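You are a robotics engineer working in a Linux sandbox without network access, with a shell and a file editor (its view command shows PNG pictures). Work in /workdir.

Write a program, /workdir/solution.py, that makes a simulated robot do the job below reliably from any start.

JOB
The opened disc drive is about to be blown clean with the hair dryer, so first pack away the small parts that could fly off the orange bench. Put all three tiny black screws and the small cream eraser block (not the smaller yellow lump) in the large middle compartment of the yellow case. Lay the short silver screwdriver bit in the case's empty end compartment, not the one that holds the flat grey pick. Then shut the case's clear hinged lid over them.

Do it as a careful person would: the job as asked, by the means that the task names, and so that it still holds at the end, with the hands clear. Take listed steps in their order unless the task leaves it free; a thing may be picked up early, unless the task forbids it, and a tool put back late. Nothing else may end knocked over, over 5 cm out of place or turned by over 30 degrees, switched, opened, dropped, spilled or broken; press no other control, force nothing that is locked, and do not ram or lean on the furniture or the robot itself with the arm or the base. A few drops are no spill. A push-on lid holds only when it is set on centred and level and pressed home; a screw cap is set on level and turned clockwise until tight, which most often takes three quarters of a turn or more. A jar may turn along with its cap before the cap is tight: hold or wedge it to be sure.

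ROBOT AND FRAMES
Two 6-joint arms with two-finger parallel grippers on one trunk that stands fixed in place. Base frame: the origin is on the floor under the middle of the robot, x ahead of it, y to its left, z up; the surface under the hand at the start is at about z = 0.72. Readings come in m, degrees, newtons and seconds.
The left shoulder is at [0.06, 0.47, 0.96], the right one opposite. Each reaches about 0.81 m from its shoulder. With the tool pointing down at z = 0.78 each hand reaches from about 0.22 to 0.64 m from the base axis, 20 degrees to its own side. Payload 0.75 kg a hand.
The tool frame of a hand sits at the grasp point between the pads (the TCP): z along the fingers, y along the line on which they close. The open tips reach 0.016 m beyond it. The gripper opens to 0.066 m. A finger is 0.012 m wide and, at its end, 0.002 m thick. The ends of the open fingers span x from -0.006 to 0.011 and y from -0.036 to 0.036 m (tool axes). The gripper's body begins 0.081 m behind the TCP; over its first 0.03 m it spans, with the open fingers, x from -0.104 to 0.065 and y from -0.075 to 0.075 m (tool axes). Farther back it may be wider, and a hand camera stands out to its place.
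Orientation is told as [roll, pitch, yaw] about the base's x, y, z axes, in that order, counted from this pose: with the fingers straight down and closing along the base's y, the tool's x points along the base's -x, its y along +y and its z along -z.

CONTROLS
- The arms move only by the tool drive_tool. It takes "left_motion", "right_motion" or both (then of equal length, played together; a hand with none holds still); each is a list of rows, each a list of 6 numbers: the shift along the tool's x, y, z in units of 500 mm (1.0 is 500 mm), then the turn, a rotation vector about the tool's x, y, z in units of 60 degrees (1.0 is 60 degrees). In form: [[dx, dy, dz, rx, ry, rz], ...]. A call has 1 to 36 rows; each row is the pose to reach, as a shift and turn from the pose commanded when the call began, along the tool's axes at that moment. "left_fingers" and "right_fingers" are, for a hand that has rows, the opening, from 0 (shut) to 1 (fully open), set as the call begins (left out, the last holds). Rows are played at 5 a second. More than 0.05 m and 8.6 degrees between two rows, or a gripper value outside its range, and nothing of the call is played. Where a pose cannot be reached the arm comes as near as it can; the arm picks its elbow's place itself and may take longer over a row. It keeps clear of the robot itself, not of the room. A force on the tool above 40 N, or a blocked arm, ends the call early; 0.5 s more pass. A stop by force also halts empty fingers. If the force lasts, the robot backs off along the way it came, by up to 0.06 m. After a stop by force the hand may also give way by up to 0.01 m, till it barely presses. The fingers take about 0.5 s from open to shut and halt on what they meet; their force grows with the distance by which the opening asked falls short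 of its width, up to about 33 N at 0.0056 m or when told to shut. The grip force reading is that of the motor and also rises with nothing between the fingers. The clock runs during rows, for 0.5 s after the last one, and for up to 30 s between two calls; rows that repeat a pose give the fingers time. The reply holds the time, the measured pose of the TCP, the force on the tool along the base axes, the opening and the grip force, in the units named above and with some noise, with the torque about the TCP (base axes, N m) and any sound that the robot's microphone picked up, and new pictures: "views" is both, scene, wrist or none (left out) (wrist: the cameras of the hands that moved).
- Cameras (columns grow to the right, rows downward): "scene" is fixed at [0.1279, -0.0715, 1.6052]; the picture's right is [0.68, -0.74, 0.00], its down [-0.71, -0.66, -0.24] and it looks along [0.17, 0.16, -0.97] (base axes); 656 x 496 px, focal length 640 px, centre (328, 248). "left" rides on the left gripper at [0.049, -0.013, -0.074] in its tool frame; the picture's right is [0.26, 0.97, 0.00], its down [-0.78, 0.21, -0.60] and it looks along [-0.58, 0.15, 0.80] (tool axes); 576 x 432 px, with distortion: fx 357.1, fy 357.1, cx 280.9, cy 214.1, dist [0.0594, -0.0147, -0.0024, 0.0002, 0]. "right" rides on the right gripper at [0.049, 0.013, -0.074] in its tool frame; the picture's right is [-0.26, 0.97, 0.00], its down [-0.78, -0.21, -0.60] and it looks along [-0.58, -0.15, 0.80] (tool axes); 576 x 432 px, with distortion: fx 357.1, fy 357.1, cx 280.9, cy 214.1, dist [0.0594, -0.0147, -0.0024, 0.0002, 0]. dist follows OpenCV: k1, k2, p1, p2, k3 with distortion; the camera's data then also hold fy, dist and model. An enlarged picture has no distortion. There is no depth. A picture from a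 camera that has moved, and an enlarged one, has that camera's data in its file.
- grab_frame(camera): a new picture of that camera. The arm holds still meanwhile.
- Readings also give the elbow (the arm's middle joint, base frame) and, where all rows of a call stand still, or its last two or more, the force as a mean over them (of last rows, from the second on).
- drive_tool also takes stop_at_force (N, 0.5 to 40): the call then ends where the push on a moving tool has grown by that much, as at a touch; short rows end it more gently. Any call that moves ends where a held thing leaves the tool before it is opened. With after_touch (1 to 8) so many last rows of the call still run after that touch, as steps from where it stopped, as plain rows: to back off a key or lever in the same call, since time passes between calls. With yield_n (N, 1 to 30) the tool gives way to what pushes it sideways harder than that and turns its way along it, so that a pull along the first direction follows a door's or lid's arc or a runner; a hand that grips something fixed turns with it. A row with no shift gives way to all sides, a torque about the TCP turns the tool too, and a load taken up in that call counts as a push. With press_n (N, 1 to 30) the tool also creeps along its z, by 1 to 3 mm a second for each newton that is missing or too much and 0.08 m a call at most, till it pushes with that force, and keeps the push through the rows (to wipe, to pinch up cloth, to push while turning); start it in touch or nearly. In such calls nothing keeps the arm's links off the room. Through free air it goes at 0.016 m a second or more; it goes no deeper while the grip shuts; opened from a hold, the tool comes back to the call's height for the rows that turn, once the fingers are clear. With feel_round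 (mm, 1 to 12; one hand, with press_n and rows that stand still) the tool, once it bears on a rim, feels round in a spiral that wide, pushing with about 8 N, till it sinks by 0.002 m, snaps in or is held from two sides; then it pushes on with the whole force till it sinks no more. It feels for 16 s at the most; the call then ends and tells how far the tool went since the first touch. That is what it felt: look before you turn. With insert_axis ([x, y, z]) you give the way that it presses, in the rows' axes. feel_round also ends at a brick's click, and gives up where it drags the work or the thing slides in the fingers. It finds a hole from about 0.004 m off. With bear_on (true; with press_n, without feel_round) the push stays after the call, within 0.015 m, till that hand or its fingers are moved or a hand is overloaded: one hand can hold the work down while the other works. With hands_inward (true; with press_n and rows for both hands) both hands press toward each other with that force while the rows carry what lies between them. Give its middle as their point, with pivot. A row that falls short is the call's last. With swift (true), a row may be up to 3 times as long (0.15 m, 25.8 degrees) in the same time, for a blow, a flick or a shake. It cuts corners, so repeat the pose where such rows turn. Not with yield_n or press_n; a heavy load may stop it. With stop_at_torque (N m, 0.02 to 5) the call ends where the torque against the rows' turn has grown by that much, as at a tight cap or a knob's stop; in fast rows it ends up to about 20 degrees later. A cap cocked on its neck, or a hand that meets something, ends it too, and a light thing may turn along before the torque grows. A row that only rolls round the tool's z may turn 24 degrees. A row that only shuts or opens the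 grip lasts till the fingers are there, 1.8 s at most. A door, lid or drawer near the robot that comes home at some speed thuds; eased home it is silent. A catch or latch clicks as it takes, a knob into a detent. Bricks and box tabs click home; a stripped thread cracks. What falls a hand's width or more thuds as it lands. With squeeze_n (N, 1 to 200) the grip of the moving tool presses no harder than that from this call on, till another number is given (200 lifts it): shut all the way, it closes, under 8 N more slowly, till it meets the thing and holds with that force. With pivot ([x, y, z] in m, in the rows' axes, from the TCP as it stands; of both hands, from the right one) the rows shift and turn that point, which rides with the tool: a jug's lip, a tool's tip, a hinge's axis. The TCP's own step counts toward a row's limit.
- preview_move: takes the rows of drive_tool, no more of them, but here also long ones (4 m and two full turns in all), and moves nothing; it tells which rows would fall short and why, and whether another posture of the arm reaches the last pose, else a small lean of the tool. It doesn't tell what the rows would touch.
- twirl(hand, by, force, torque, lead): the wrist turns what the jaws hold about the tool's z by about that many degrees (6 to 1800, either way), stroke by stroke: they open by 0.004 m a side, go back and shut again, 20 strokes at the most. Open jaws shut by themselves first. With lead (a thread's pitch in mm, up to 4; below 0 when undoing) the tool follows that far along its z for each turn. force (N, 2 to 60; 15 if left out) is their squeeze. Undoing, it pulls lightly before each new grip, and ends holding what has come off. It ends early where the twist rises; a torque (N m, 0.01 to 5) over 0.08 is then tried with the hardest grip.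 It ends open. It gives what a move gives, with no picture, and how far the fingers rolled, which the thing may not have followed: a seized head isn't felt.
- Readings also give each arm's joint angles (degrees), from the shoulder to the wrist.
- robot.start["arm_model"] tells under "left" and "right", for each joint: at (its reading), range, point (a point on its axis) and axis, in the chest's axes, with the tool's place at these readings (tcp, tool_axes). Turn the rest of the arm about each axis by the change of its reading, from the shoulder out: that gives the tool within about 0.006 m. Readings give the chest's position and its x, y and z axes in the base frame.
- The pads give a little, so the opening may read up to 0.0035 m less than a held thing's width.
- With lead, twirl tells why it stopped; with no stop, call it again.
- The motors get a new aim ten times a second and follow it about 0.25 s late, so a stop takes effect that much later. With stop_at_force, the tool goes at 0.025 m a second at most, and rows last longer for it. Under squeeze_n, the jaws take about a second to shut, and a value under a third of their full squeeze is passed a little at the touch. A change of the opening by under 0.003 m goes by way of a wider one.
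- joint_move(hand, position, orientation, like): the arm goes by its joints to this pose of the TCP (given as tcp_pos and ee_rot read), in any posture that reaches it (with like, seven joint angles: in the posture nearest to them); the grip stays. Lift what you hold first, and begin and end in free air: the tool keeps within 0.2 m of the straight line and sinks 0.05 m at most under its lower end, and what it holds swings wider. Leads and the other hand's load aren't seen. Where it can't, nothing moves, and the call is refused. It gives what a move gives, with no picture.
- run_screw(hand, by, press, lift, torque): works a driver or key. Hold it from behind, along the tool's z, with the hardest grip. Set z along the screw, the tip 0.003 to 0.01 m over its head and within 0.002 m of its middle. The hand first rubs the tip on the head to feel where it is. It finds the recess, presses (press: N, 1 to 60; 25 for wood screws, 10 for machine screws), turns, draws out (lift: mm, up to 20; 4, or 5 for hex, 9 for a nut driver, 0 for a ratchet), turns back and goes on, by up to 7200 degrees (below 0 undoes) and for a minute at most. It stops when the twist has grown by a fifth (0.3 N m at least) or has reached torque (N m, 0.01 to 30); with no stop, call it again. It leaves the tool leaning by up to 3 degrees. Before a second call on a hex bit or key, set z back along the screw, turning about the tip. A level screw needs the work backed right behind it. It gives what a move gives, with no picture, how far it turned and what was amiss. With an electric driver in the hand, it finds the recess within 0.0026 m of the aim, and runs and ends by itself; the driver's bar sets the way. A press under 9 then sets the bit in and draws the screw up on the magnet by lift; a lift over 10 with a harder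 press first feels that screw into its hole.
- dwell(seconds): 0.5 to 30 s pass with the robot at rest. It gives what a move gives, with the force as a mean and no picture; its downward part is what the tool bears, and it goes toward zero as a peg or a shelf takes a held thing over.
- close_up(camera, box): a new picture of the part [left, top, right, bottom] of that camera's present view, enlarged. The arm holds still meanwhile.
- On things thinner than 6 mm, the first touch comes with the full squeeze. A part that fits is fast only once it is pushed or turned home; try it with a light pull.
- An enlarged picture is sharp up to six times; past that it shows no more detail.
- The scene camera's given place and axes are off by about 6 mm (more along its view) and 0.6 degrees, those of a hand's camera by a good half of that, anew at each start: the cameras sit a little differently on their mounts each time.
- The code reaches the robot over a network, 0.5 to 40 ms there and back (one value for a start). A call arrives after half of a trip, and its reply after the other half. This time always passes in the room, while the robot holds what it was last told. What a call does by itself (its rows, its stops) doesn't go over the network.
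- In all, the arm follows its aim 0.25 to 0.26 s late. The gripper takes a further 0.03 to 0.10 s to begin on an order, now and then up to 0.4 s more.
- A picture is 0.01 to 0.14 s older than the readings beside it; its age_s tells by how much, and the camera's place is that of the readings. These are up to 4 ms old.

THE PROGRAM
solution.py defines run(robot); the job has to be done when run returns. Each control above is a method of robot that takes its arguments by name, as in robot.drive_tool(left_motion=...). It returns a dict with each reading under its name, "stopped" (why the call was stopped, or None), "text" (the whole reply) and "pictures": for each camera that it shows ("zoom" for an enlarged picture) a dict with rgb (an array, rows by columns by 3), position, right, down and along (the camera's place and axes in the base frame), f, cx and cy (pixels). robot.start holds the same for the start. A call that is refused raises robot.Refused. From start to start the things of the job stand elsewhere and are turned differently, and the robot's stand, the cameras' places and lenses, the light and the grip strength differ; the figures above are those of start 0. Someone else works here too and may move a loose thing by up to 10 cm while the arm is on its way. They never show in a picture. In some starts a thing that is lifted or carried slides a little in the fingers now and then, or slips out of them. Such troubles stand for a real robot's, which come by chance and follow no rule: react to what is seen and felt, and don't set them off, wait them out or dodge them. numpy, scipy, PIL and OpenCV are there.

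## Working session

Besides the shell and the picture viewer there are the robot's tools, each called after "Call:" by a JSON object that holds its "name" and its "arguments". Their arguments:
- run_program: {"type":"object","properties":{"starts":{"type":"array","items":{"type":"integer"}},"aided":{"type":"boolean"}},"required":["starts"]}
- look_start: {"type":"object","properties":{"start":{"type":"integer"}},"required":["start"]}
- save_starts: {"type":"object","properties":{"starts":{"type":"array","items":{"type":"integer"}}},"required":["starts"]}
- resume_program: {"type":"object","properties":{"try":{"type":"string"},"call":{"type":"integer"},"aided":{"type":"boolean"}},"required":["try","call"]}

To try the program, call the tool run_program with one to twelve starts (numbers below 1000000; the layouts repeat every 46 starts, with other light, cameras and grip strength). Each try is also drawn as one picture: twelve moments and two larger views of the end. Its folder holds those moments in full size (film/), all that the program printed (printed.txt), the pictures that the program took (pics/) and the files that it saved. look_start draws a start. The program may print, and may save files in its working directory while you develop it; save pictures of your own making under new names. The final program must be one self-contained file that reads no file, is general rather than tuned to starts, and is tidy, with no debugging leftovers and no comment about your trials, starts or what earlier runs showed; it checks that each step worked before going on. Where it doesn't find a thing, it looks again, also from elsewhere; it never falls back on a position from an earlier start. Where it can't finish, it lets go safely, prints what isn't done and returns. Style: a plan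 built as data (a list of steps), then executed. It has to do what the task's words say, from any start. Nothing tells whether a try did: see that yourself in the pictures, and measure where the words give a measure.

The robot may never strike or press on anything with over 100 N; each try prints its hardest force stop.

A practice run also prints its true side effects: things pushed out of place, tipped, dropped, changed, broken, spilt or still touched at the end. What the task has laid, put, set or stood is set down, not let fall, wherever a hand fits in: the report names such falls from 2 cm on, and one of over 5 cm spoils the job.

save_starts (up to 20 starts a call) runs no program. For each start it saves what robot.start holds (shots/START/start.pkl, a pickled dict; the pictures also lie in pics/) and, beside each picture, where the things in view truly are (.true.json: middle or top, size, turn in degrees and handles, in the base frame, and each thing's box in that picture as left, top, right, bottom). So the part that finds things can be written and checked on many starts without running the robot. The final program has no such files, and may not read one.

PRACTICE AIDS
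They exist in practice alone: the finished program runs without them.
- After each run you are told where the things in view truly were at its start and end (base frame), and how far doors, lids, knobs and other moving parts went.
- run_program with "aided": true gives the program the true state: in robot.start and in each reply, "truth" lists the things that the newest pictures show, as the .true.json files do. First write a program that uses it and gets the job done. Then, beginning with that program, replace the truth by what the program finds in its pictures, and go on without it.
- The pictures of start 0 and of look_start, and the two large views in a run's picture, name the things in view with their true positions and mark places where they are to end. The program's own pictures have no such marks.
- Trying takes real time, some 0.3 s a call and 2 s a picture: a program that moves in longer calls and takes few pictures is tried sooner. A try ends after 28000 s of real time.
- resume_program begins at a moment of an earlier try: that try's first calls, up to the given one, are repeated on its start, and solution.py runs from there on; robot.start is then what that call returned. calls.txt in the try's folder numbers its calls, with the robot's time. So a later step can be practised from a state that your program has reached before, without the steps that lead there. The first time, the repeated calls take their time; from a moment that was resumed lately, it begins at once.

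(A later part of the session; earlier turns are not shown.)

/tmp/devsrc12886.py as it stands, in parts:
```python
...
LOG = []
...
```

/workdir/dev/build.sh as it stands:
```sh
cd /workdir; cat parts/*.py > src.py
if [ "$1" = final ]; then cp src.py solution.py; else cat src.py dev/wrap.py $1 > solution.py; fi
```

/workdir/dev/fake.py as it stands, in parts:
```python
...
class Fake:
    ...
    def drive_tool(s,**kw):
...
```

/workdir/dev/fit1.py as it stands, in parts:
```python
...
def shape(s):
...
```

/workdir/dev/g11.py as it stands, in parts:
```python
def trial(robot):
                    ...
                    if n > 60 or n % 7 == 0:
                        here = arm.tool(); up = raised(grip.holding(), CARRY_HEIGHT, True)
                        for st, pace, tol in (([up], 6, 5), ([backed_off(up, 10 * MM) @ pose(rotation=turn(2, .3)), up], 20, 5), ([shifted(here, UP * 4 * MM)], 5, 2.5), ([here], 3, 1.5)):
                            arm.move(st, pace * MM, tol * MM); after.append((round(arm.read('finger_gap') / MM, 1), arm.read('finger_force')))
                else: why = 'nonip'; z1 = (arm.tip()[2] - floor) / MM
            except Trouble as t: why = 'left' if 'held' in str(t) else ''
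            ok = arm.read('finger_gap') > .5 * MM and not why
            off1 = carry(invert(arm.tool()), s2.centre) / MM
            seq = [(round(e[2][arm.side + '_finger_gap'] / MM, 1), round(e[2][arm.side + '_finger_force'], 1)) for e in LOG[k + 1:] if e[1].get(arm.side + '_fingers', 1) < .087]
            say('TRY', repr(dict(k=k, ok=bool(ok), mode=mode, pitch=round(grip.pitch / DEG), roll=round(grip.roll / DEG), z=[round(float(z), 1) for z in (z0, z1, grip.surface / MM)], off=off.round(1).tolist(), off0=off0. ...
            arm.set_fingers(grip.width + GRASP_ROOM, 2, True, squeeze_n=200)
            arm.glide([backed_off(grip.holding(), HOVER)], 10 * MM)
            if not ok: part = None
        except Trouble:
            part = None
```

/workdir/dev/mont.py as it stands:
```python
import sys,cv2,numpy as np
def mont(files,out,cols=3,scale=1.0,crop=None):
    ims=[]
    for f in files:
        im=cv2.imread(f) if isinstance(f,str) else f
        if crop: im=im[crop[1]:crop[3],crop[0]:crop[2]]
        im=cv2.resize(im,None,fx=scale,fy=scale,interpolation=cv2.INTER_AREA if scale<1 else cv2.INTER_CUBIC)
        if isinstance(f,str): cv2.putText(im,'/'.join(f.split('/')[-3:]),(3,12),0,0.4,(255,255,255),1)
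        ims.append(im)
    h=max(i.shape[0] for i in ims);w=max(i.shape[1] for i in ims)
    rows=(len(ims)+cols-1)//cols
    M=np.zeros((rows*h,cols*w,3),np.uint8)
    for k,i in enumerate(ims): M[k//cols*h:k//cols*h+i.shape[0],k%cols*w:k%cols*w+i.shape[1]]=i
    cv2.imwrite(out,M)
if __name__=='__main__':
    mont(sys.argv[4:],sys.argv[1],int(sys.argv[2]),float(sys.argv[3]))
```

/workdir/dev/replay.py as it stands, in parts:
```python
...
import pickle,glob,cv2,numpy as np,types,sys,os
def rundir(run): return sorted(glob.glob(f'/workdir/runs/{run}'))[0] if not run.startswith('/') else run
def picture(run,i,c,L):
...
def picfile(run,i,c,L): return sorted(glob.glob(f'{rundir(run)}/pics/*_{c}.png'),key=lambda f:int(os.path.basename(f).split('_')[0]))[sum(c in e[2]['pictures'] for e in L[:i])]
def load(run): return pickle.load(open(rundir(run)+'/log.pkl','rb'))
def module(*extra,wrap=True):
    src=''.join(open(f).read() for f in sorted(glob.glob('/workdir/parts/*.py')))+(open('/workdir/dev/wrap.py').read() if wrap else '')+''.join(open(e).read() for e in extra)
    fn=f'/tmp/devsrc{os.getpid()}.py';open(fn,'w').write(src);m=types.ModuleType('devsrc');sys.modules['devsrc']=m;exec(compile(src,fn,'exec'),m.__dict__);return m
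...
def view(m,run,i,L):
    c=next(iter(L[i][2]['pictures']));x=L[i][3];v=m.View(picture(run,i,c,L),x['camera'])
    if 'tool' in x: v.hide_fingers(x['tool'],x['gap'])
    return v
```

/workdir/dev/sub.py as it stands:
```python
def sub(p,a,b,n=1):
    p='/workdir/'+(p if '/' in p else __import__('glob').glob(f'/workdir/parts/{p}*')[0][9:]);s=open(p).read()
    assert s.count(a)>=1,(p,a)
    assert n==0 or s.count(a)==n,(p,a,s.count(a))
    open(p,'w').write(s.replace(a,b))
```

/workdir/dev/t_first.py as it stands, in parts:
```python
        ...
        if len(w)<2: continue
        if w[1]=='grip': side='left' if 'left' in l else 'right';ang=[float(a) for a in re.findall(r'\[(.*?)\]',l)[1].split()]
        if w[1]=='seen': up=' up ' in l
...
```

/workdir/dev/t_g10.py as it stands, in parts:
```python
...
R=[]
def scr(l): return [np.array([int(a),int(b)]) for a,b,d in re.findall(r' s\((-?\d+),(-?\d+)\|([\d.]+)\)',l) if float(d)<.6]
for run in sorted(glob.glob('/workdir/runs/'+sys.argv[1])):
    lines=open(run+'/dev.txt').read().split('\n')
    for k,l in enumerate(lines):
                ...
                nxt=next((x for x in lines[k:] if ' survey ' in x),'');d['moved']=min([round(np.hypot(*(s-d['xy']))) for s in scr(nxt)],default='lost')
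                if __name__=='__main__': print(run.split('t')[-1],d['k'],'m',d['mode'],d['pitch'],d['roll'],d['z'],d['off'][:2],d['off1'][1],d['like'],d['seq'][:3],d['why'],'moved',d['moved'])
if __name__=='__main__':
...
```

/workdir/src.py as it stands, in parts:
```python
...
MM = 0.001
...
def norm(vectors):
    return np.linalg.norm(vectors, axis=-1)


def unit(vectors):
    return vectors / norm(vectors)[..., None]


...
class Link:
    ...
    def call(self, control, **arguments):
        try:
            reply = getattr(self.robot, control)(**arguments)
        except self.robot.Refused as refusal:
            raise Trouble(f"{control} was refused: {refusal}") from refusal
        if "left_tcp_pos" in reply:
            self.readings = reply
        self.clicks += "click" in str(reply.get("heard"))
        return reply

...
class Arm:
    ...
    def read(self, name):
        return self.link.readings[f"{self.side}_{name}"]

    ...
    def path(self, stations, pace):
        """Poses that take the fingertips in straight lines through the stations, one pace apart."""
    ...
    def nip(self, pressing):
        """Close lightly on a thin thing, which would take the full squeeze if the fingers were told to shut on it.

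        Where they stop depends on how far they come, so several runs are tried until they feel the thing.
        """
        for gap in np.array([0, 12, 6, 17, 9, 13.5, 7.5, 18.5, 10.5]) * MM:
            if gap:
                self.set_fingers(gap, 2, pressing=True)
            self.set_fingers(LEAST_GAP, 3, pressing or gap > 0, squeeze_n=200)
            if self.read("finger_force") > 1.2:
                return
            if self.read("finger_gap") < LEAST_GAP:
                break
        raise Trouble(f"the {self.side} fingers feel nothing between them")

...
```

```bash
cd /workdir && cat > dev/t_whole.py <<'E'
"""all grasps on screws in whole runs"""
import sys;sys.path.insert(0,'/workdir/dev')
from replay import *
import re
np.set_printoptions(precision=1,suppress=True,linewidth=200)
m=module()
def table(pats):
  R=[]
  for run in sorted(sum((glob.glob('/workdir/runs/'+a) for a in pats),[])):
    if not os.path.exists(run+'/log.pkl'): continue
    L=load(run);T=open(run+'/dev.txt').read().split('\n');kind=None
    for n,l in enumerate(T):
        w=l.split()
        if len(w)<2: continue
        if w[1]=='grip': kind=w[2];side='left' if 'left' in l else 'right';ang=[float(a) for a in re.findall(r'\[(.*?)\]',l)[1].split()]
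        if w[1]=='seen': up=' up ' in l;c=L[int(w[0])][3]['centre'];si=int(w[0])
        if w[1]=='touch' and kind=='screw':
            kind=None;i=int(w[0]);k=next((k for k in range(i+1,min(i+12,len(L))) if 'squeeze_n' in L[k][1]),None)
            if k is None: continue
            e=next(j for j in range(k+1,len(L)+1) if j==len(L) or side+'_fingers' not in L[j][1] or L[j][3].get('by'))
            P=lambda j:np.array(L[j][2][side+'_tcp_pos'])*1e3
            seq=[(round(L[j][2][side+'_finger_gap']*1e3,1),round(L[j][2][side+'_finger_force'])) for j in range(k,e) if 'squeeze_n' in L[j][1]]
            nxt=next((t for t in T[n+1:] if 'holds' in t or 'TROUBLE' in t or 'TRY' in t),'')
            ok='holds' in nxt or "'ok': True" in nxt;moved=None
            if not ok:
                sv=next((t for t in T[n+1:] if ' survey ' in t),'')
                ps=[np.array([float(a),float(b)]) for a,b in re.findall(r' s\((-?\d+),(-?\d+)\|',sv)]
                before=next((t for t in T[n::-1] if ' survey ' in t),'')
                qs=[np.array([float(a),float(b)]) for a,b in re.findall(r' s\((-?\d+),(-?\d+)\|',before)]
                qs=[q for q in qs if m.norm(q-c[:2]*1e3)>6]
                moved=round(min([m.norm(p-c[:2]*1e3) for p in ps if all(m.norm(p-q)>3 for q in qs)]+[999]))
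            Rm=L[si][3]['tool'][:3,:3]
            tip=L[k-1][3]['tip'];hx=m.unit(Rm[:,0]*[1,1,0]);hy=np.cross(hx,m.UP)
            d=(c-tip)*1e3
            R.append(dict(run=os.path.basename(run).replace('_start','/'),k=k,side=side[0],up=up,pitch=ang[1],roll=ang[2],n=k-1-i,rise=round(P(k-1)[2]-P(i)[2],1),rise1=round(P(k)[2]-P(i)[2],1),z=round((tip[2]-.72)*1e3,1),press=round(L[i][3]['err'][2],1),sunk=round(P(i-1)[2]-P(i)[2],1),off=np.array([d@hx,d@hy]),seq=seq,ok=ok,moved=moved,reach=round(m.norm(c[:2]-[.06,.47*(1 if side=='left' else -1)])*1e3)))
  return R
if __name__=='__main__':
    R=table(sys.argv[1:]);print(len(R),sum(r['up'] for r in R))
    for r in R:
        if not r['ok']: print(*[f'{k}={v}' if k not in('run','side') else v for k,v in r.items() if k!='ok'])
    U=[r for r in R if r['up'] and abs(r['pitch'])<=15]
    for c in ('rise','rise1','z'):
        Z=np.array([(r[c],r['ok']) for r in U]);print(c,[f'{a:.1f}:{int((Z[k,1]<.5).sum())}/{int(k.sum())}' for a in np.arange(-2,9,.5) if (k:=(Z[:,0]>=a)&(Z[:,0]<a+.5)).any()])
E
python dev/t_whole.py '039*' '040*' '041*' '045*' '046*' | cut -c1-260
```

```text
185 182
039/305 k=88 r up=True pitch=0.0 roll=0.0 n=2 rise=2.9 rise1=2.9 z=4.2 press=4.3 sunk=0.0 off=[0.56 0.69] seq=[(1.9, 0), (1.9, 0), (1.9, 0), (1.9, 0), (1.9, 0), (1.8, 0), (1.4, 0), (0.6, 0)] moved=73 reach=488
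040/102 k=125 r up=True pitch=-5.0 roll=0.0 n=5 rise=1.6 rise1=1.6 z=6.7 press=4.6 sunk=0.4 off=[0.24 0.85] seq=[(2.0, 4), (0.0, 16)] moved=7 reach=559
040/103 k=144 r up=True pitch=0.0 roll=0.0 n=1 rise=2.5 rise1=2.1 z=2.7 press=3.2 sunk=1.1 off=[ 0.94 -0.38] seq=[(2.1, 0), (2.1, 0), (2.1, 0), (2.1, 0), (1.8, 0), (1.8, 0), (1.0, 0)] moved=20 reach=523
041/121 k=88 l up=True pitch=5.0 roll=0.0 n=2 rise=3.1 rise1=3.3 z=5.2 press=4.7 sunk=0.0 off=[-0.19  0.32] seq=[(0.0, 20), (0.0, 20)] moved=999 reach=429
045/127 k=126 r up=True pitch=25.0 roll=0.0 n=8 rise=5.3 rise1=5.4 z=8.1 press=3.4 sunk=0.2 off=[-2.21 -0.08] seq=[(2.2, 0), (0.5, 0)] moved=38 reach=642
045/136 k=151 l up=True pitch=0.0 roll=0.0 n=2 rise=3.5 rise1=3.6 z=4.3 press=3.8 sunk=0.5 off=[ 0.06 -0.79] seq=[(1.9, 0), (1.9, 0), (1.9, 0), (1.9, 0), (1.5, 0), (1.2, 0)] moved=12 reach=425
046/139 k=121 r up=True pitch=20.0 roll=0.0 n=3 rise=1.3 rise1=2.3 z=3.6 press=3.5 sunk=0.1 off=[-1.54 -0.28] seq=[(2.0, 0), (2.0, 0), (2.0, 0), (2.0, 0), (2.0, 0), (2.0, 0), (0.3, 0)] moved=999 reach=490
046/141 k=56 l up=True pitch=0.0 roll=0.0 n=5 rise=3.7 rise1=4.8 z=5.7 press=5.0 sunk=0.1 off=[0.47 0.75] seq=[(1.0, 32)] moved=0 reach=498
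046/141 k=151 r up=True pitch=40.0 roll=15.0 n=4 rise=0.9 rise1=0.6 z=7.4 press=3.9 sunk=0.8 off=[-2.32 -0.44] seq=[(1.0, 0)] moved=7 reach=638
046/141 k=178 r up=False pitch=40.0 roll=15.0 n=0 rise=0.0 rise1=-0.8 z=6.6 press=3.9 sunk=0.0 off=[-2.98 -1.32] seq=[(0.8, 0)] moved=40 reach=640
046/146 k=83 l up=True pitch=0.0 roll=0.0 n=1 rise=2.8 rise1=3.2 z=4.4 press=4.6 sunk=0.1 off=[0.91 0.73] seq=[(1.1, 26)] moved=3 reach=427
046/146 k=138 r up=True pitch=25.0 roll=0.0 n=1 rise=1.7 rise1=4.4 z=4.4 press=3.4 sunk=0.0 off=[-3.09  0.11] seq=[(1.9, 0), (1.9, 0), (2.3, 0), (0.4, 0)] moved=13 reach=518
046/149 k=90 r up=True pitch=-5.0 roll=0.0 n=7 rise=1.8 rise1=3.8 z=1.9 press=2.7 sunk=1.1 off=[ 0.61 -0.13] seq=[(1.1, 30)] moved=3 reach=569
046/149 k=152 r up=True pitch=0.0 roll=0.0 n=2 rise=2.3 rise1=2.5 z=2.0 press=2.8 sunk=0.1 off=[ 0.74 -0.52] seq=[(1.9, 0), (1.9, 0), (1.9, 0), (1.9, 0), (0.4, 0)] moved=84 reach=534
046/149 k=203 r up=False pitch=10.0 roll=-5.0 n=0 rise=0.0 rise1=-1.0 z=2.5 press=3.8 sunk=0.5 off=[-1.67  1.55] seq=[(2.9, 7)] moved=4 reach=516
rise ['0.5:0/1', '1.0:0/3', '1.5:2/17', '2.0:1/45', '2.5:3/45', '3.0:1/22', '3.5:2/8', '4.0:0/5']
rise1 ['0.5:0/1', '1.0:0/4', '1.5:1/11', '2.0:1/40', '2.5:2/43', '3.0:2/30', '3.5:2/9', '4.0:0/4', '4.5:1/4']
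z ['0.0:0/1', '0.5:0/2', '1.0:0/3', '1.5:1/4', '2.0:1/13', '2.5:1/18', '3.0:0/29', '3.5:0/24', '4.0:3/22', '4.5:0/14', '5.0:1/5', '5.5:1/6', '6.0:0/2', '6.5:1/2', '7.0:0/1']
```

```bash
cd /workdir && python - <<'E'
import sys;sys.path.insert(0,'dev')
from sub import sub
sub('dev/t_whole.py',"moved=round(min([m.norm(p-c[:2]*1e3) for p in ps if all(m.norm(p-q)>3 for q in qs)]+[999]))","moved=min([p-c[:2]*1e3 for p in ps if all(m.norm(p-q)>3 for q in qs)]+[np.array([999,0])],key=m.norm)")
sub('dev/t_whole.py',"            d=(c-tip)*1e3\n","            d=(c-tip)*1e3\n            if moved is not None: moved=np.array([moved@hx[:2],moved@hy[:2]]).round()\n")
sub('dev/t_whole.py',"ok=ok,moved=moved,","ok=ok,moved=moved,hx=hx[:2].round(1),")
E
python - <<'E' | cut -c1-200
import sys;sys.path.insert(0,'/workdir/dev')
from t_whole import *
R=table(['039*','04*'])
print(len(R))
for r in R:
    if not r['ok']: print(r['run'],r['k'],r['side'],'up' if r['up'] else 'ly',r['pitch'],r['roll'],'rise',r['rise'],r['rise1'],'press',r['press'],'off',r['off'].round(1),r['seq'][:2],len(r['seq']),'moved',r['moved'],r['hx'])
import pickle;pickle.dump(R,open('/tmp/R.pkl','wb'))
E
```

```text
Traceback (most recent call last):
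  File "<stdin>", line 3, in <module>
  File "/workdir/dev/t_whole.py", line 33, in table
    tip=L[k-1][3]['tip'];hx=m.unit(Rm[:,0]*[1,1,0]);hy=np.cross(hx,m.UP)
        ~~~~~~~~~^^^^^^^
KeyError: 'tip'
```

```bash
cd /workdir && python - <<'E'
import sys;sys.path.insert(0,'dev')
from sub import sub
sub('dev/t_whole.py',"tip=L[k-1][3]['tip'];","tip=next(L[j][3]['tip'] for j in range(k-1,0,-1) if 'tip' in L[j][3]);")
E
python - <<'E' | cut -c1-200
import sys;sys.path.insert(0,'/workdir/dev')
from t_whole import *
R=table(['039*','04*'])
print(len(R))
for r in R:
    if not r['ok']: print(r['run'],r['k'],r['side'],'up' if r['up'] else 'ly',r['pitch'],r['roll'],'rise',r['rise'],r['rise1'],'press',r['press'],'off',r['off'].round(1),r['seq'][:2],len(r['seq']),'moved',r['moved'],r['hx'])
import pickle;pickle.dump(R,open('/tmp/R.pkl','wb'))
E
```

```text
Traceback (most recent call last):
  File "<stdin>", line 3, in <module>
  File "/workdir/dev/t_whole.py", line 36, in table
    R.append(dict(run=os.path.basename(run).replace('_start','/'),k=k,side=side[0],up=up,pitch=ang[1],roll=ang[2],n=k-1-i,rise=round(P(k-1)[2]-P(i)[2],1),rise1=round(P(k)[2]-P(i)[2],1),z=round((tip[2]-.72)*1e3,1),press=round(L[i][3]['err'][2],1),sunk=round(P(i-1)[2]-P(i)[2],1),off=np.array([d@hx,d@hy]),seq=seq,ok=ok,moved=moved,hx=hx[:2].round(1),reach=round(m.norm(c[:2]-[.06,.47*(1 if side=='left' else -1)])*1e3)))
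                                                                                                                                     ~^^^^^
  File "/workdir/dev/t_whole.py", line 21, in <lambda>
    P=lambda j:np.array(L[j][2][side+'_tcp_pos'])*1e3
                        ~~~~~~~^^^^^^^^^^^^^^^^^
KeyError: 'right_tcp_pos'
```

```bash
cd /workdir && python - <<'E'
import sys;sys.path.insert(0,'dev')
from sub import sub
sub('dev/t_whole.py',"P=lambda j:np.array(L[j][2][side+'_tcp_pos'])*1e3","P=lambda j:np.array(L[j-(L[j][0]!='drive_tool')][2][side+'_tcp_pos'])*1e3")
E
python - <<'E' | cut -c1-200
import sys;sys.path.insert(0,'/workdir/dev')
from t_whole import *
R=table(['039*','04*'])
print(len(R))
for r in R:
    if not r['ok']: print(r['run'],r['k'],r['side'],'up' if r['up'] else 'ly',r['pitch'],r['roll'],'rise',r['rise'],r['rise1'],'press',r['press'],'off',r['off'].round(1),r['seq'][:2],len(r['seq']),'moved',r['moved'],r['hx'])
import pickle;pickle.dump(R,open('/tmp/R.pkl','wb'))
E
```

```text
1105
039/305 88 r up 0.0 0.0 rise 2.9 2.9 press 4.3 off [0.6 0.7] [(1.9, 0), (1.9, 0)] 8 moved [-7. 73.] [-0.9 -0.5]
040/102 125 r up -5.0 0.0 rise 1.6 1.6 press 4.6 off [0.2 0.9] [(2.0, 4), (0.0, 16)] 2 moved [6. 3.] [-0.5 -0.9]
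040/103 144 r up 0.0 0.0 rise 2.5 2.1 press 3.2 off [ 0.9 -0.4] [(2.1, 0), (2.1, 0)] 7 moved [  1. -20.] [-1. -0.]
041/121 88 l up 5.0 0.0 rise 3.1 3.3 press 4.7 off [-0.2  0.3] [(0.0, 20), (0.0, 20)] 2 moved [-964.  263.] [-1.   0.3]
043/103 484 r up 0.0 0.0 rise 2.9 3.1 press 2.8 off [-0.  0.] [(2.1, 0), (1.8, 5)] 4 moved [  2. -62.] [-0.7 -0.7]
043/103 1098 r up -10.0 0.0 rise 2.8 2.8 press 3.0 off [1.2 0.1] [(5.7, 0), (1.8, 1)] 10 moved [-1. 13.] [-0.8 -0.6]
043/103 1159 r up -5.0 0.0 rise 2.7 2.6 press 3.1 off [0.2 0.7] [(1.0, 0), (15.1, 0)] 2 moved [ 2. -0.] [-0.9 -0.5]
043/111 109 r up -25.0 0.0 rise 2.7 1.7 press 3.2 off [1.5 0.2] [(4.7, 0), (1.8, 2)] 4 moved [ 2. -6.] [-0.9 -0.5]
043/111 178 r up 0.0 0.0 rise 1.9 2.0 press 2.9 off [0.5 0.2] [(4.5, 0), (0.0, 18)] 2 moved [20. -1.] [-0. -1.]
043/111 1586 r up 0.0 0.0 rise 3.1 3.1 press 3.0 off [ 1.1 -0.6] [(4.7, 0), (0.7, 23)] 2 moved [-4. 16.] [-0.9 -0.5]
043/121 569 r up -10.0 0.0 rise 2.1 2.1 press 3.4 off [0.7 0.2] [(6.1, 0), (1.9, 0)] 5 moved [ -7. -15.] [-0.9 -0.5]
043/121 1695 l up 5.0 0.0 rise 1.7 1.8 press 4.5 off [-0.4  0.1] [(1.9, 3), (0.0, 20)] 3 moved [85. 19.] [-1.   0.3]
043/122 510 r up 30.0 0.0 rise 2.1 3.8 press 3.2 off [-2.2 -1.1] [(5.7, 0), (0.6, 0)] 3 moved [-0.  0.] [0.7 0.7]
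043/122 1346 r up 35.0 0.0 rise 1.9 2.2 press 4.2 off [-1.9  0.1] [(6.4, 0), (2.2, 0)] 4 moved [14. 43.] [0.7 0.7]
043/122 1538 l up -5.0 0.0 rise 2.9 3.1 press 4.4 off [ 1.4 -0.5] [(5.0, 0), (1.8, 0)] 6 moved [  2. -15.] [-0.7  0.7]
043/93 139 r up 20.0 0.0 rise 1.9 2.4 press 3.2 off [-2.2  0.3] [(5.8, 0), (2.0, 2)] 4 moved [ 0. -2.] [0.3 1. ]
043/93 352 r up -15.0 -5.0 rise 0.3 2.4 press 2.7 off [1.1 0.3] [(5.8, 0), (2.0, 0)] 11 moved [-39. -46.] [-0.2 -1. ]
043/93 460 r up 35.0 0.0 rise 2.7 4.6 press 4.8 off [-2.9 -0.7] [(0.3, 0), (15.3, 0)] 2 moved [9. 0.] [-0.  1.]
043/93 824 r up 40.0 0.0 rise 2.9 3.4 press 3.1 off [-2.9  1. ] [(6.1, 0), (0.7, 0)] 3 moved [966. 253.] [1.  0.3]
043/97 423 l up -10.0 0.0 rise 2.2 0.4 press 4.3 off [ 0.6 -1.2] [(5.4, 0), (1.9, 4)] 3 moved [ 0. -1.] [-0.7  0.7]
044/103 204 r up 0.0 0.0 rise 2.2 2.6 press 3.2 off [0.3 0.9] [(1.8, 2), (15.9, 0)] 2 moved [-0.  1.] [-1. -0.]
044/103 276 r up 10.0 0.0 rise 1.0 1.2 press 3.2 off [-2.   1.3] [(2.1, 1), (2.1, 0)] 10 moved [ 0. -2.] [-0.9  0.5]
044/103 506 r up 15.0 5.0 rise 0.9 1.1 press 3.2 off [-1.1 -0.2] [(2.1, 0), (2.1, 0)] 5 moved [-0. 15.] [-1. -0.]
044/103 609 r up 10.0 0.0 rise 4.2 3.1 press 3.0 off [-1.3 -1.7] [(2.1, 1), (2.1, 0)] 5 moved [0. 1.] [-0.9  0.5]
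044/103 699 r up -5.0 0.0 rise 2.6 2.7 press 3.3 off [1.1 0.9] [(2.1, 0), (2.6, 0)] 5 moved [-10. -36.] [ 0.5 -0.9]
044/103 771 r up -10.0 0.0 rise 2.7 2.9 press 3.5 off [1.4 0.7] [(0.5, 0), (15.6, 0)] 2 moved [50. 12.] [-0.5 -0.9]
044/111 1272 r up 35.0 0.0 rise 1.5 1.3 press 4.1 off [-1.8 -0.1] [(2.0, 1), (2.2, 0)] 10 moved [ 1. -2.] [0.7 0.7]
044/111 1332 r up 30.0 5.0 rise 0.5 3.6 press 3.8 off [-2.6  0.1] [(2.0, 0), (2.0, 0)] 8 moved [ 5. -3.] [0.7 0.7]
044/111 1441 r up 0.0 0.0 rise 2.2 2.4 press 3.2 off [0.2 0. ] [(1.3, 0), (15.1, 0)] 2 moved [ 1. 15.] [ 0.3 -1. ]
044/111 1618 l up -5.0 0.0 rise 2.5 2.7 press 3.2 off [ 1.6 -0.1] [(2.0, 0), (2.0, 0)] 5 moved [-3. 11.] [-0.5  0.9]
044/121 143 r up 15.0 0.0 rise 2.6 7.7 press 3.3 off [-2.  -0.6] [(1.9, 0), (16.0, 0)] 2 moved [ 6. -5.] [0.5 0.9]
044/121 593 r up 15.0 0.0 rise 1.2 1.9 press 3.1 off [-1.5  0.1] [(1.9, 0), (1.9, 0)] 9 moved [501. 864.] [0.5 0.9]
044/122 1007 r up 35.0 0.0 rise 1.7 2.0 press 4.0 off [-2.   0.7] [(2.0, 1), (2.1, 0)] 9 moved [ 7. -4.] [0.2 1. ]
044/97 472 l up -5.0 0.0 rise 2.9 2.7 press 4.7 off [0.8 0.9] [(1.6, 1), (15.9, 0)] 2 moved [ 1. -0.] [-0.7  0.7]
044/97 1637 l up 10.0 0.0 rise 2.9 3.0 press 5.2 off [-1.  -0.3] [(1.9, 1), (2.2, 0)] 4 moved [0. 2.] [1.  0.3]
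045/127 126 r up 25.0 0.0 rise 5.3 5.4 press 3.4 off [-2.2 -0.1] [(2.2, 0), (0.5, 0)] 2 moved [ 37. -10.] [0.9 0.5]
045/136 151 l up 0.0 0.0 rise 3.5 3.6 press 3.8 off [ 0.1 -0.8] [(1.9, 0), (1.9, 0)] 6 moved [ 3. 11.] [-0.9  0.5]
046/139 121 r up 20.0 0.0 rise 1.3 2.3 press 3.5 off [-1.5 -0.3] [(2.0, 0), (2.0, 0)] 7 moved [254. 966.] [0.3 1. ]
046/141 56 l up 0.0 0.0 rise 3.7 4.8 press 5.0 off [0.5 0.8] [(1.0, 32)] 1 moved [ 0. -0.] [-0.9  0.5]
046/141 151 r up 40.0 15.0 rise 0.9 0.6 press 3.9 off [-2.3 -0.4] [(1.0, 0)] 1 moved [7. 1.] [-0.7  0.7]
046/141 178 r ly 40.0 15.0 rise 0.0 -0.8 press 3.9 off [-3.  -1.3] [(0.8, 0)] 1 moved [ 1. 40.] [-0.6  0.8]
046/146 83 l up 0.0 0.0 rise 2.8 3.2 press 4.6 off [0.9 0.7] [(1.1, 26)] 1 moved [ 2. -2.] [-1.   0.3]
046/146 138 r up 25.0 0.0 rise 1.7 4.4 press 3.4 off [-3.1  0.1] [(1.9, 0), (1.9, 0)] 4 moved [ -1. -13.] [0.1 1. ]
046/149 90 r up -5.0 0.0 rise 1.8 3.8 press 2.7 off [ 0.6 -0.1] [(1.1, 30)] 1 moved [-2. -2.] [-0.5 -0.9]
046/149 152 r up 0.0 0.0 rise 2.3 2.5 press 2.8 off [ 0.7 -0.5] [(1.9, 0), (1.9, 0)] 5 moved [ -8. -84.] [-1.  0.]
046/149 203 r ly 10.0 -5.0 rise 0.0 -1.0 press 3.8 off [-1.7  1.6] [(2.9, 7)] 1 moved [ 3. -1.] [ 0.9 -0.4]
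```

```bash
cd /workdir && for g in 1 2 3 4 5 6 7 8 9 10; do echo "--- g$g"; grep -n "set_fingers\|squeeze\|mode =\|mode=\|\.drive(" dev/g$g.py | grep -v "say('TRY'" | cut -c1-260 | head -12; done
```

```text
--- g1
32:                arm.set_fingers(g * MM, 6 if g < 1 else 2, squeeze_n=f); res.append((round(arm.read('finger_gap') / MM, 1), arm.read('finger_force')))
37:            arm.set_fingers(gap, 3, squeeze_n=200)
--- g2
6:        arm.set_fingers(15 * MM, 1); arm.set_fingers(g * MM, 3); out.append((g, round(arm.read('finger_gap') / MM, 1), arm.read('finger_force')))
7:    say('TRY empty', out); arm.set_fingers(FULL_GAP, 2)
43:                arm.set_fingers(g * MM, 6, squeeze_n=f); res.append((round(arm.read('finger_gap') / MM, 1), arm.read('finger_force')))
49:            arm.set_fingers(gap, 3, squeeze_n=200)
--- g3
15:            sq = (7, 14)[n % 2]; object.__setattr__(SCREW, 'squeeze', sq); ok = 'ok'
24:                arm.set_fingers(grip.width + RELEASE_ROOM, 3)
--- g4
20:                        arm.set_fingers(1.4 * MM, 3, pr or bool(res), squeeze_n=200); res.append(rd())
22:                if way in 'ST': arm.set_fingers(dict(S=2.2, T=1.5)[way] * MM, 3, True, squeeze_n=200); res.append(rd())
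23:                if way in 'QRCUV': arm.set_fingers(0, 4, pr or bool(res), squeeze_n=dict(Q=6, R=14, C=5, U=14, V=9)[way]); res.append(rd())
27:                arm.set_fingers(grip.width + GRASP_ROOM, 2, True, squeeze_n=200)
--- g5
25:                    arm.set_fingers(g * MM, 3 if g else 5, bool(res), squeeze_n=s); res.append(rd())
29:                arm.set_fingers(grip.width + GRASP_ROOM, 2, True, squeeze_n=200)
--- g6
25:            try: arm.set_fingers(0, 6, False, squeeze_n=14)
29:            arm.set_fingers(grip.width + GRASP_ROOM, 2, True, squeeze_n=200)
--- g7
8:                arm.set_fingers(25 * MM, 1, True, squeeze_n=sq); arm.set_fingers(g * MM, 4, True); arm.set_fingers(1.4 * MM, 6, True, squeeze_n=sq)
--- g8
23:                if arm.nip(not part.upright): arm.set_fingers(0, 4, True, squeeze_n=14)
29:            arm.set_fingers(grip.width + GRASP_ROOM, 2, True, squeeze_n=200)
--- g9
10:                both(66, 3, squeeze_n=200); a = both(15.5, 4)
12:                r = both(least, 3, squeeze_n=200)
--- g10
23:            z0 = (arm.tip()[2] - floor) / MM; why = ''; mode = int(rng.random() < .5)
25:                if mode: arm.set_fingers(5.5 * MM, 3, False, squeeze_n=200)
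28:                    arm.set_fingers(0, 4, True, squeeze_n=14)
35:            arm.set_fingers(grip.width + GRASP_ROOM, 2, True, squeeze_n=200)
```

```bash
cd /workdir && cat dev/g7.py dev/g9.py; sed -n 1,34p dev/g5.py | cut -c1-240; ls runs | head -3; du -sh runs; df -h /workdir | tail -1; nproc
```

```text
def trial(robot):
    job = Job(robot)
    for arm in job.arms.values():
        for sq in (200, 14, 5):
            out = []
            for g in (6, 9, 12, 13.5, 15.5, 17, 19):
                arm.set_fingers(25 * MM, 1, True, squeeze_n=sq); arm.set_fingers(g * MM, 4, True); arm.set_fingers(1.4 * MM, 6, True, squeeze_n=sq)
                out.append(f"{g}:{arm.read('finger_gap') / MM:.1f}/{arm.read('finger_force'):.0f}")
            print(arm.side, sq, *out)

def trial(robot):
    still = [[0] * 6]
    def both(g, n, **k):
        return robot.drive_tool(left_motion=still * n, right_motion=still * n, left_fingers=g / 66, right_fingers=g / 66, **k)
    for least in (1.35, 1.5):
        for wait in (0, 1):
            out = {'left': [], 'right': []}
            for n in range(30):
                both(66, 3, squeeze_n=200); a = both(15.5, 4)
                if wait: a = robot.drive_tool(left_motion=still * 30, right_motion=still * 30)
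                r = both(least, 3, squeeze_n=200)
                for s in out: out[s].append(f"{a[s + '_finger_gap'] / MM:.1f}>{r[s + '_finger_gap'] / MM:.1f}/{r[s + '_finger_force']:.0f}")
            for s in out: say(least, wait, s, *out[s])

WAYS = dict(R=[(1.4, 200), (0, 14)], B=[(1.7, 5), (0, 14)], C=[(0, 5)], D=[(0, 14)], E=[(3.2, 5), (0, 14)])
def trial(robot):
    job = Job(robot); job.survey(); job.calibrate('left'); job.calibrate('right')
    rng = np.random.default_rng(int(abs(job.room.case[0, 3]) * 1e5))
    part = None; used = []; c = 0
    for n in range(70):
        if len(LOG) > 1700: break
        try:
            if part is None:
                if n: job.survey()
                ps = [p for p in job.loose(SCREW) if p.doubt < .35 and not p.in_case and not any(norm(p.centre - u) < 12 * MM for u in used)]
                if not ps: break
                part = ps[0]
            job.tried = []
            try: grip = job.approach(part, SCREW.spots[0])
            except Trouble: job.missed.append(part); raise
            arm = grip.arm; part = grip.part
            if not part.upright: used.append(part.centre); part = None; continue
            holding = job.straddle(grip)
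            rd = lambda: (round(arm.read('finger_gap') / MM, 1), round(arm.read('finger_force'), 1), round(float(arm.tip()[2] - tip_of(holding)[2]) / MM, 1))
            for cyc in range(8):
                way = list(WAYS)[c % len(WAYS)]; c += 1; res = []; k = len(LOG); off = (holding[:3, :3].T @ (arm.tip() - tip_of(holding)) / MM).round(1)
                for g, s in WAYS[way]:
                    arm.set_fingers(g * MM, 3 if g else 5, bool(res), squeeze_n=s); res.append(rd())
                ok = res[-1][0] > .5
                say('TRY', k, 'ok' if ok else 'FAIL', way, round(grip.pitch / DEG), cyc, off, res, part.centre[:2] / MM)
                if ok: holding = shifted(holding, holding[:3, 1] * (holding[:3, 1] @ (arm.tip() - tip_of(holding))))
                arm.set_fingers(grip.width + GRASP_ROOM, 2, True, squeeze_n=200)
                if not ok or abs(res[-1][2] - res[0][2]) > 2: break
                if cyc < 7: arm.move([shifted(holding, holding[:3, 1] * rng.choice([-1, 1]) * rng.uniform(.5, 1.5) * MM)], 3 * MM, np.array([1.3, 1.3, 1.0]) * MM)
            arm.glide([backed_off(holding, HOVER)], 10 * MM)
        except Trouble:
            part = None
004_start0
005_start0
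005_start1
8.6G	runs
/dev/vda        252G   12G   70G  15% /
2
```

```bash
cd /workdir && cat dev/pics.py | head -20; python dev/show.py 046_start141 4 0.7 142 169 173 && cp view/a.png view/b1.png && python dev/show.py 046_start149 4 0.7 144 193 197 221 271 && cp view/a.png view/b2.png && python -c "
import cv2,numpy as np
a=cv2.imread('view/b1.png');b=cv2.imread('view/b2.png');w=max(a.shape[1],b.shape[1])
f=lambda x:np.pad(x,((0,0),(0,w-x.shape[1]),(0,0)))
cv2.imwrite('view/a.png',np.vstack([f(a),f(b)]))"
```

```text
import sys,glob,cv2,os;sys.path.insert(0,'/workdir/dev')
from mont import mont
fs=sum((sorted(glob.glob('/workdir/runs/'+g)) for g in sys.argv[3:]),[])
ims=[]
for f in fs:
    im=cv2.imread(f);im=cv2.resize(im,(576,432));cv2.putText(im,f.split('/')[-3][:3]+' '+os.path.basename(f),(4,22),0,.7,(255,255,255),2);ims.append(im)
mont(ims,'/workdir/view/a.png',int(sys.argv[1]),float(sys.argv[2]));print(len(ims))
3
5
```

View /workdir/view/a.png

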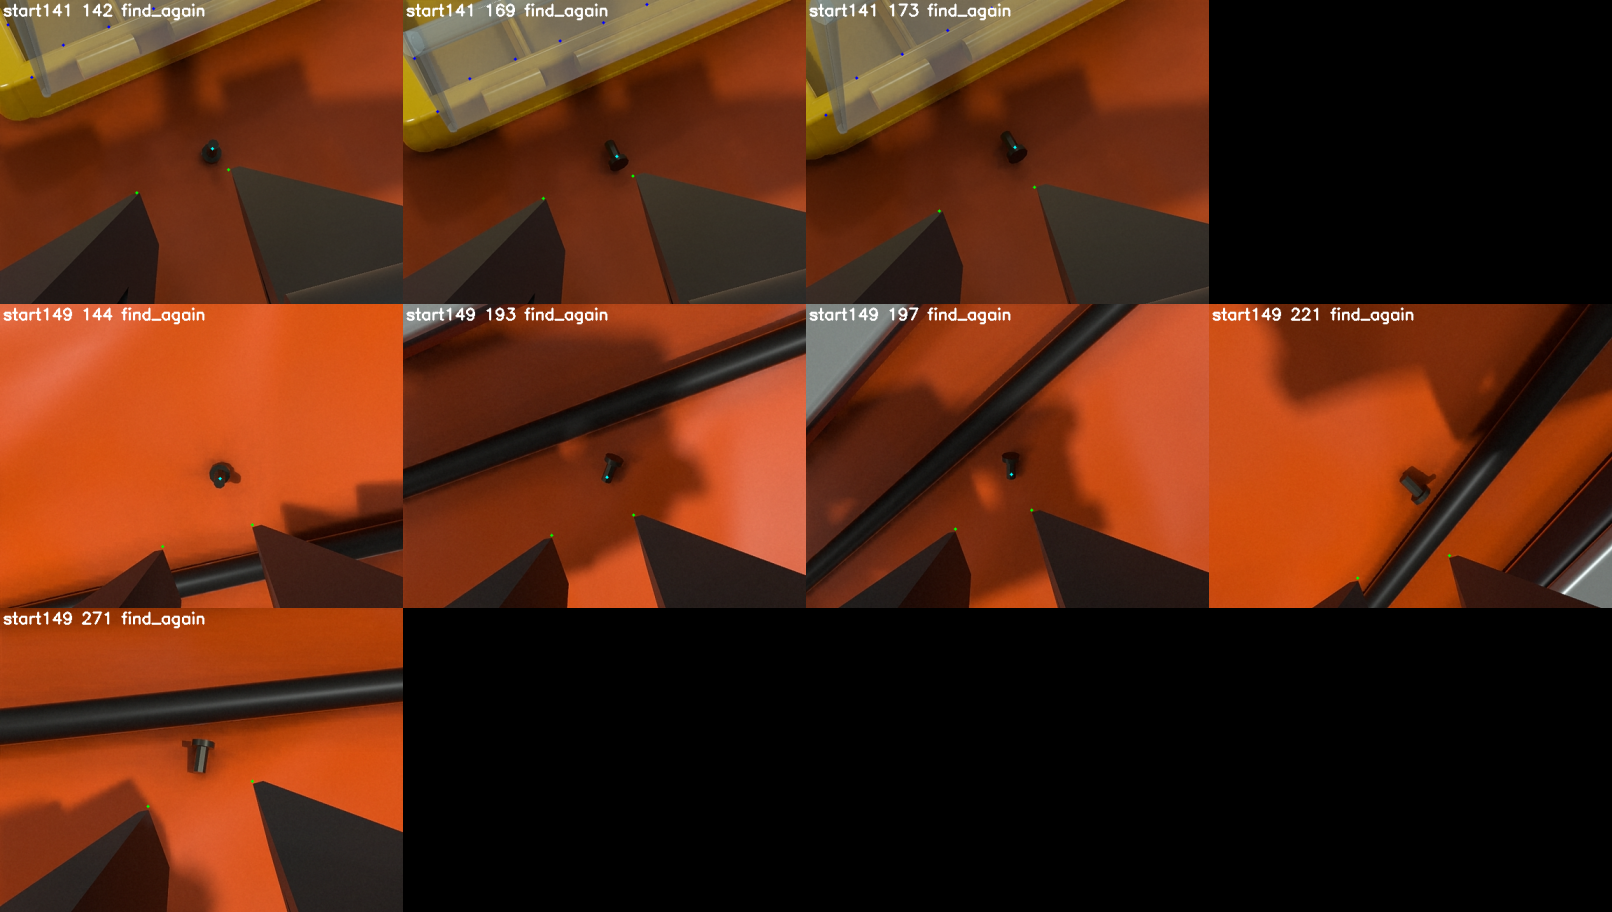

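```bash
cd /workdir && cp -r parts dev/parts_046 && cat > dev/g12.py <<'E'

def trial(robot):
    rng = np.random.default_rng(1); D = []
    def both(g, n, step=0, **k):
        rows = [[0, 0, step * (-1) ** len(LOG) * (j + 1) / n / 500, 0, 0, 0] for j in range(n)]
        if g is not None: k.update(left_fingers=g / 66, right_fingers=g / 66)
        r = robot.drive_tool(left_motion=rows, right_motion=rows, **k)
        return (r['clock'], r['left_finger_gap'] / MM, r['left_finger_force'], r['right_finger_gap'] / MM, r['right_finger_force'])
    modes = [(3, 0, 200), (1, 0, 200), (3, 1, 200), (1, 1, 200), (3, 0, 20), (3, 0, 5), (1, 1, 5), (1, 1, 1)]
    for n in range(240):
        rows, step, sq = modes[n % 8]; g = 15.5 if n < 120 else rng.uniform(5, 30)
        both(45, 1, squeeze_n=200)
        D.append((n % 8, g, both(g, 2), both(1.35, rows, step, squeeze_n=sq), both(None, 1)))
    pickle.dump(D, open('D.pkl', 'wb'))
E
bash dev/build.sh dev/g12.py
```

```text
(no output)
```

Call:
{"name": "run_program", "arguments": {"starts": [149,139], "aided": true}}

```text
start 149: the program ran to its end; ended at 1132 s after 960 calls; force stops 0; side effects: none; picture: runs/047_start149/film.png
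truly, at the start (base frame, m): screw case middle well top [0.475, -0.072, 0.723], turned -90.0 degrees; eraser middle [0.43, 0.124, 0.723], turned 30.0 degrees; driver bit middle [0.45, 0.079, 0.723], turned 126.0 degrees; screw case near well top [0.433, -0.072, 0.723], turned -90.0 degrees; clear case lid middle [0.48, -0.126, 0.774], turned to 110.0 degrees (shut 0.0, open 180.0); screw case middle [0.48, -0.07, 0.729], turned -90.0 degrees; prying pick middle [0.524, -0.055, 0.724], turned -90.0 degrees; hair dryer cord middle [0.593, -0.253, 0.726]; mains tester middle [0.722, -0.211, 0.727], turned 5.0 degrees; test lead middle [0.607, 0.325, 0.73]; flat screwdriver middle [0.765, -0.221, 0.729], turned 11.0 degrees; red meter plug middle [0.651, 0.316, 0.758], turned -102.0 degrees; network plug middle [0.603, 0.356, 0.724], turned -137.0 degrees
truly, at the end (base frame, m): screw case middle well top [0.475, -0.072, 0.723], turned -90.0 degrees; eraser middle [0.43, 0.124, 0.723], turned 30.0 degrees; driver bit middle [0.45, 0.079, 0.723], turned 126.0 degrees; screw case near well top [0.433, -0.072, 0.723], turned -90.0 degrees; clear case lid middle [0.48, -0.126, 0.774], turned to 110.0 degrees (shut 0.0, open 180.0); screw case middle [0.48, -0.07, 0.729], turned -90.0 degrees; prying pick middle [0.524, -0.055, 0.724], turned -90.0 degrees
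truly, parts that move: clear case lid turns from 0 (shut) to 180 (open) degrees: 110 at the start, 110 to 110 on the way, 110 at the end

start 139: the program ran to its end; ended at 1109 s after 960 calls; force stops 0; side effects: none; picture: runs/047_start139/film.png
truly, at the start (base frame, m): screw case middle well top [0.475, -0.072, 0.723], turned -90.0 degrees; laptop screw middle [0.474, -0.009, 0.723], turned 175.0 degrees; eraser middle [0.549, 0.126, 0.723], turned -89.0 degrees; driver bit middle [0.369, -0.043, 0.723], turned -61.0 degrees; screw case near well top [0.433, -0.072, 0.723], turned -90.0 degrees; clear case lid middle [0.48, -0.126, 0.774], turned to 110.0 degrees (shut 0.0, open 180.0); screw case middle [0.48, -0.07, 0.729], turned -90.0 degrees; prying pick middle [0.524, -0.055, 0.724], turned -90.0 degrees; test lead middle [0.607, 0.325, 0.73]; red meter plug middle [0.651, 0.316, 0.758], turned -102.0 degrees; network plug middle [0.603, 0.356, 0.724], turned -137.0 degrees; near memory clip middle [0.717, -0.038, 0.748], turned to 0.0 degrees (shut 0.0, open 4.0); zero knob middle [0.704, 0.308, 0.755], turned to -0.0 degrees (shut -90.0, open 90.0); hair dryer cord middle [0.593, -0.253, 0.726]; range dial middle [0.687, 0.352, 0.756], turned to -0.0 degrees (shut 0.0, open 330.0); memory module middle [0.751, -0.03, 0.746], turned -85.0 degrees
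truly, at the end (base frame, m): screw case middle well top [0.475, -0.072, 0.723], turned -90.0 degrees; laptop screw middle [0.474, -0.009, 0.723], turned 175.0 degrees; eraser middle [0.549, 0.126, 0.723], turned -89.0 degrees; driver bit middle [0.369, -0.043, 0.723], turned -61.0 degrees; screw case near well top [0.433, -0.072, 0.723], turned -90.0 degrees; clear case lid middle [0.48, -0.126, 0.774], turned to 110.0 degrees (shut 0.0, open 180.0); screw case middle [0.48, -0.07, 0.729], turned -90.0 degrees; prying pick middle [0.524, -0.055, 0.724], turned -90.0 degrees; red meter plug middle [0.651, 0.316, 0.758], turned -102.0 degrees; test lead middle [0.607, 0.325, 0.73]
truly, parts that move: clear case lid turns from 0 (shut) to 180 (open) degrees: 110 at the start, 110 to 110 on the way, 110 at the end; near memory clip turns from 0 (shut) to 4 (open) degrees: 0 at the start, 0 to 0 on the way, 0 at the end; zero knob turns from -90 (shut) to 90 (open) degrees: -0 at the start, -0 to -0 on the way, -0 at the end; range dial turns from 0 (shut) to 330 (open) degrees: -0 at the start, -0 to -0 on the way, -0 at the end; laser sled slides from 0 (shut) to 16 (open) mm: 0 at the start, 0 to 0 on the way, 0 at the end
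```

```bash
cd /workdir; python - <<'E'
import pickle,glob,numpy as np
for f in sorted(glob.glob('runs/047*/D.pkl')):
    D=pickle.load(open(f,'rb'));print(f)
    for mode in range(8):
        Q=[d for d in D[:120] if d[0]==mode]
        print(mode,'dur',np.round(np.percentile([d[3][0]-d[2][0] for d in Q],[0,50,100]),2))
        for c in (1,3): print('   ',' '.join(f"{d[3][c]:.1f}"+(f"/{d[3][c+1]:.0f}" if d[3][c+1]>.5 else '')+(f">{d[4][c]:.1f}" if abs(d[4][c]-d[3][c])>.25 else '') for d in Q))
E
```

```text
runs/047_start139/D.pkl
0 dur [1.3 1.4 1.7]
    2.0 1.3 1.3 1.3 1.3 2.0 1.3 2.3 2.3 1.0 1.0 2.3 1.0 2.0 1.0
    2.0 1.3 2.3 2.3 2.0 1.3 2.3 1.3 1.3 2.0 1.3 1.3 1.0 1.3 2.0
1 dur [0.7 0.9 1. ]
    2.0 2.3 1.0 2.0 1.0 1.7 0.7 2.0 2.0 2.3 2.0 0.3 0.3 2.0 2.0
    1.3 0.7 2.0 0.7 1.3 0.7 0.7 1.0 2.3 1.7 2.3 2.3 2.0 0.3 1.3
2 dur [1.1 1.3 1.4]
    2.0 1.7 1.3 0.7 1.7 0.3 1.7 1.3 0.7 0.7 1.7 1.0 1.0 1.7 1.3
    0.7 0.7 1.7 0.7 1.3 1.0 1.0 1.3 1.7 1.3 0.7 1.7 1.7 2.3 0.3
3 dur [0.8 1.3 1.3]
    1.3 1.0 2.0 0.3 1.7 2.3 1.0 1.7 0.7 1.7 2.3 1.3 1.3 1.7 2.0
    0.7 0.7 1.0 2.3 1.7 0.7 1.3 0.7 1.7 0.7 1.7 0.7 2.3 0.7 2.3
4 dur [1.5 1.9 2.3]
    1.7 4.6>10.2 0.7 1.7 9.6 4.3>9.6 2.6 2.0 4.3>9.6 4.6>4.0 1.7>2.0 11.2>4.3 7.9>5.6 1.7 1.3
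    3.0>0.7 1.7 1.7 1.3 1.7 1.7 4.6>5.0 2.6 0.7 2.6 5.0>11.2 1.7 1.7 0.7 4.0>5.9
5 dur [1.7 1.7 2.3]
    2.0 1.0 2.0 2.0 2.0 2.0 2.0 2.0 0.0 2.0 2.0 1.3 2.0 2.0 2.0
    2.0 2.0 2.0 2.0 1.3 1.7 2.0 1.3 2.0 2.0 0.7 2.0 2.0 2.0 2.0
6 dur [0.7 1.2 1.3]
    2.0 2.0 2.0 2.0 1.7 0.0/6>2.0 2.0 2.0 2.0 2.0 2.0 0.7 2.0 0.0/9>2.0 2.0
    2.0 2.0 2.0 2.0 2.0 0.0>2.0 2.0 2.0 2.0 2.0 2.0 2.0 2.0 2.0 2.0
7 dur [1.2 1.2 1.3]
    2.0 2.0 0.0/5>2.0 2.0 2.0 2.0 0.0/5>2.0 2.0 2.0 0.0/17>2.0 2.0 2.0 2.0 2.0 2.0
    2.0 2.0 2.0 2.0 2.0 2.0 0.0>2.0 2.0 2.0 2.0 2.0 2.0 2.0 2.0 2.0
runs/047_start149/D.pkl
0 dur [1.3 1.3 1.5]
    1.9 1.9 0.3 0.8 0.3 0.8 0.3 1.5 0.8 1.6 1.6 0.8 1.6 1.6 1.5
    1.9 0.8 1.6 0.3 1.5 1.5 1.6 1.9 1.6 1.5 1.5 0.3 1.5 1.6 1.6
1 dur [0.7 0.9 1.1]
    1.6 1.2 2.2 1.3 0.4 1.2 0.4 0.6 1.2 1.1 1.5 1.9 1.8 0.9 0.8
    1.9 1.2 0.9 0.3 0.4 0.8 1.5 2.1 1.9 0.4 1.2 1.3 0.6 1.1 0.8
2 dur [1.3 1.4 1.7]
    1.8 1.9 1.9 0.4 0.8 2.1 2.2 1.1 2.1 0.4 1.2 1.5 1.9 1.5 1.9
    1.2 1.1 0.4 0.9 1.5 1.1 0.4 0.9 1.6 1.1 1.9 1.2 0.8 1.1 1.8
3 dur [0.7 1.2 1.3]
    1.2 2.2 1.5 2.2 0.9 1.9 0.4 1.6 1.6 0.4 1.9 1.3 1.6 1.3 1.5
    1.8 1.8 1.9 1.6 1.3 1.8 0.4 1.3 1.3 1.6 1.3 2.1 1.2 0.8 1.9
4 dur [1.3 1.9 2.2]
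    3.4 10.3/2>5.3 5.3>10.2 7.9>4.0 1.9 5.8>7.8 0.8 1.5 4.0>10.8 1.3 1.9 0.4 3.2 0.8 3.4
    5.8>3.0 2.5 5.6>0.6 1.8 2.5 2.1 2.4 1.1 2.1 1.8 2.4 10.6>6.3 2.5 1.1 5.3>2.9
5 dur [1.5 1.7 1.8]
    1.3 1.9 1.9 1.9 1.9 1.9 1.9 1.9 1.9 1.9 1.9 1.9 1.9 1.9 1.9
    1.9 1.9 1.9 1.9 1.9 0.0 1.9 1.9 1.9 1.9 1.9 1.9 1.9 1.9 1.9
6 dur [0.7 1.2 1.3]
    1.9 0.0>1.9 1.9 1.9 1.9 2.4 1.9 1.9 0.0/5>1.9 1.5 1.9 1.9 1.9 0.0/13>1.9 0.6
    1.9 0.0>1.9 1.9 1.9 1.9 1.9 1.9 1.9 0.0>1.9 1.9 1.9 1.9 1.9 1.9 1.9
7 dur [0.7 1.3 1.3]
    1.9 1.9 1.9 1.9 0.0>1.9 1.9 1.9 1.9 1.9 1.9 0.0/5>1.9 1.9 1.9 1.9 1.9
    1.9 0.0>1.9 1.9 1.9 0.0>1.9 1.9 1.9 1.9 1.9 1.9 0.0>1.9 0.0/8>1.9 0.0/4>1.9 1.9 1.9
```

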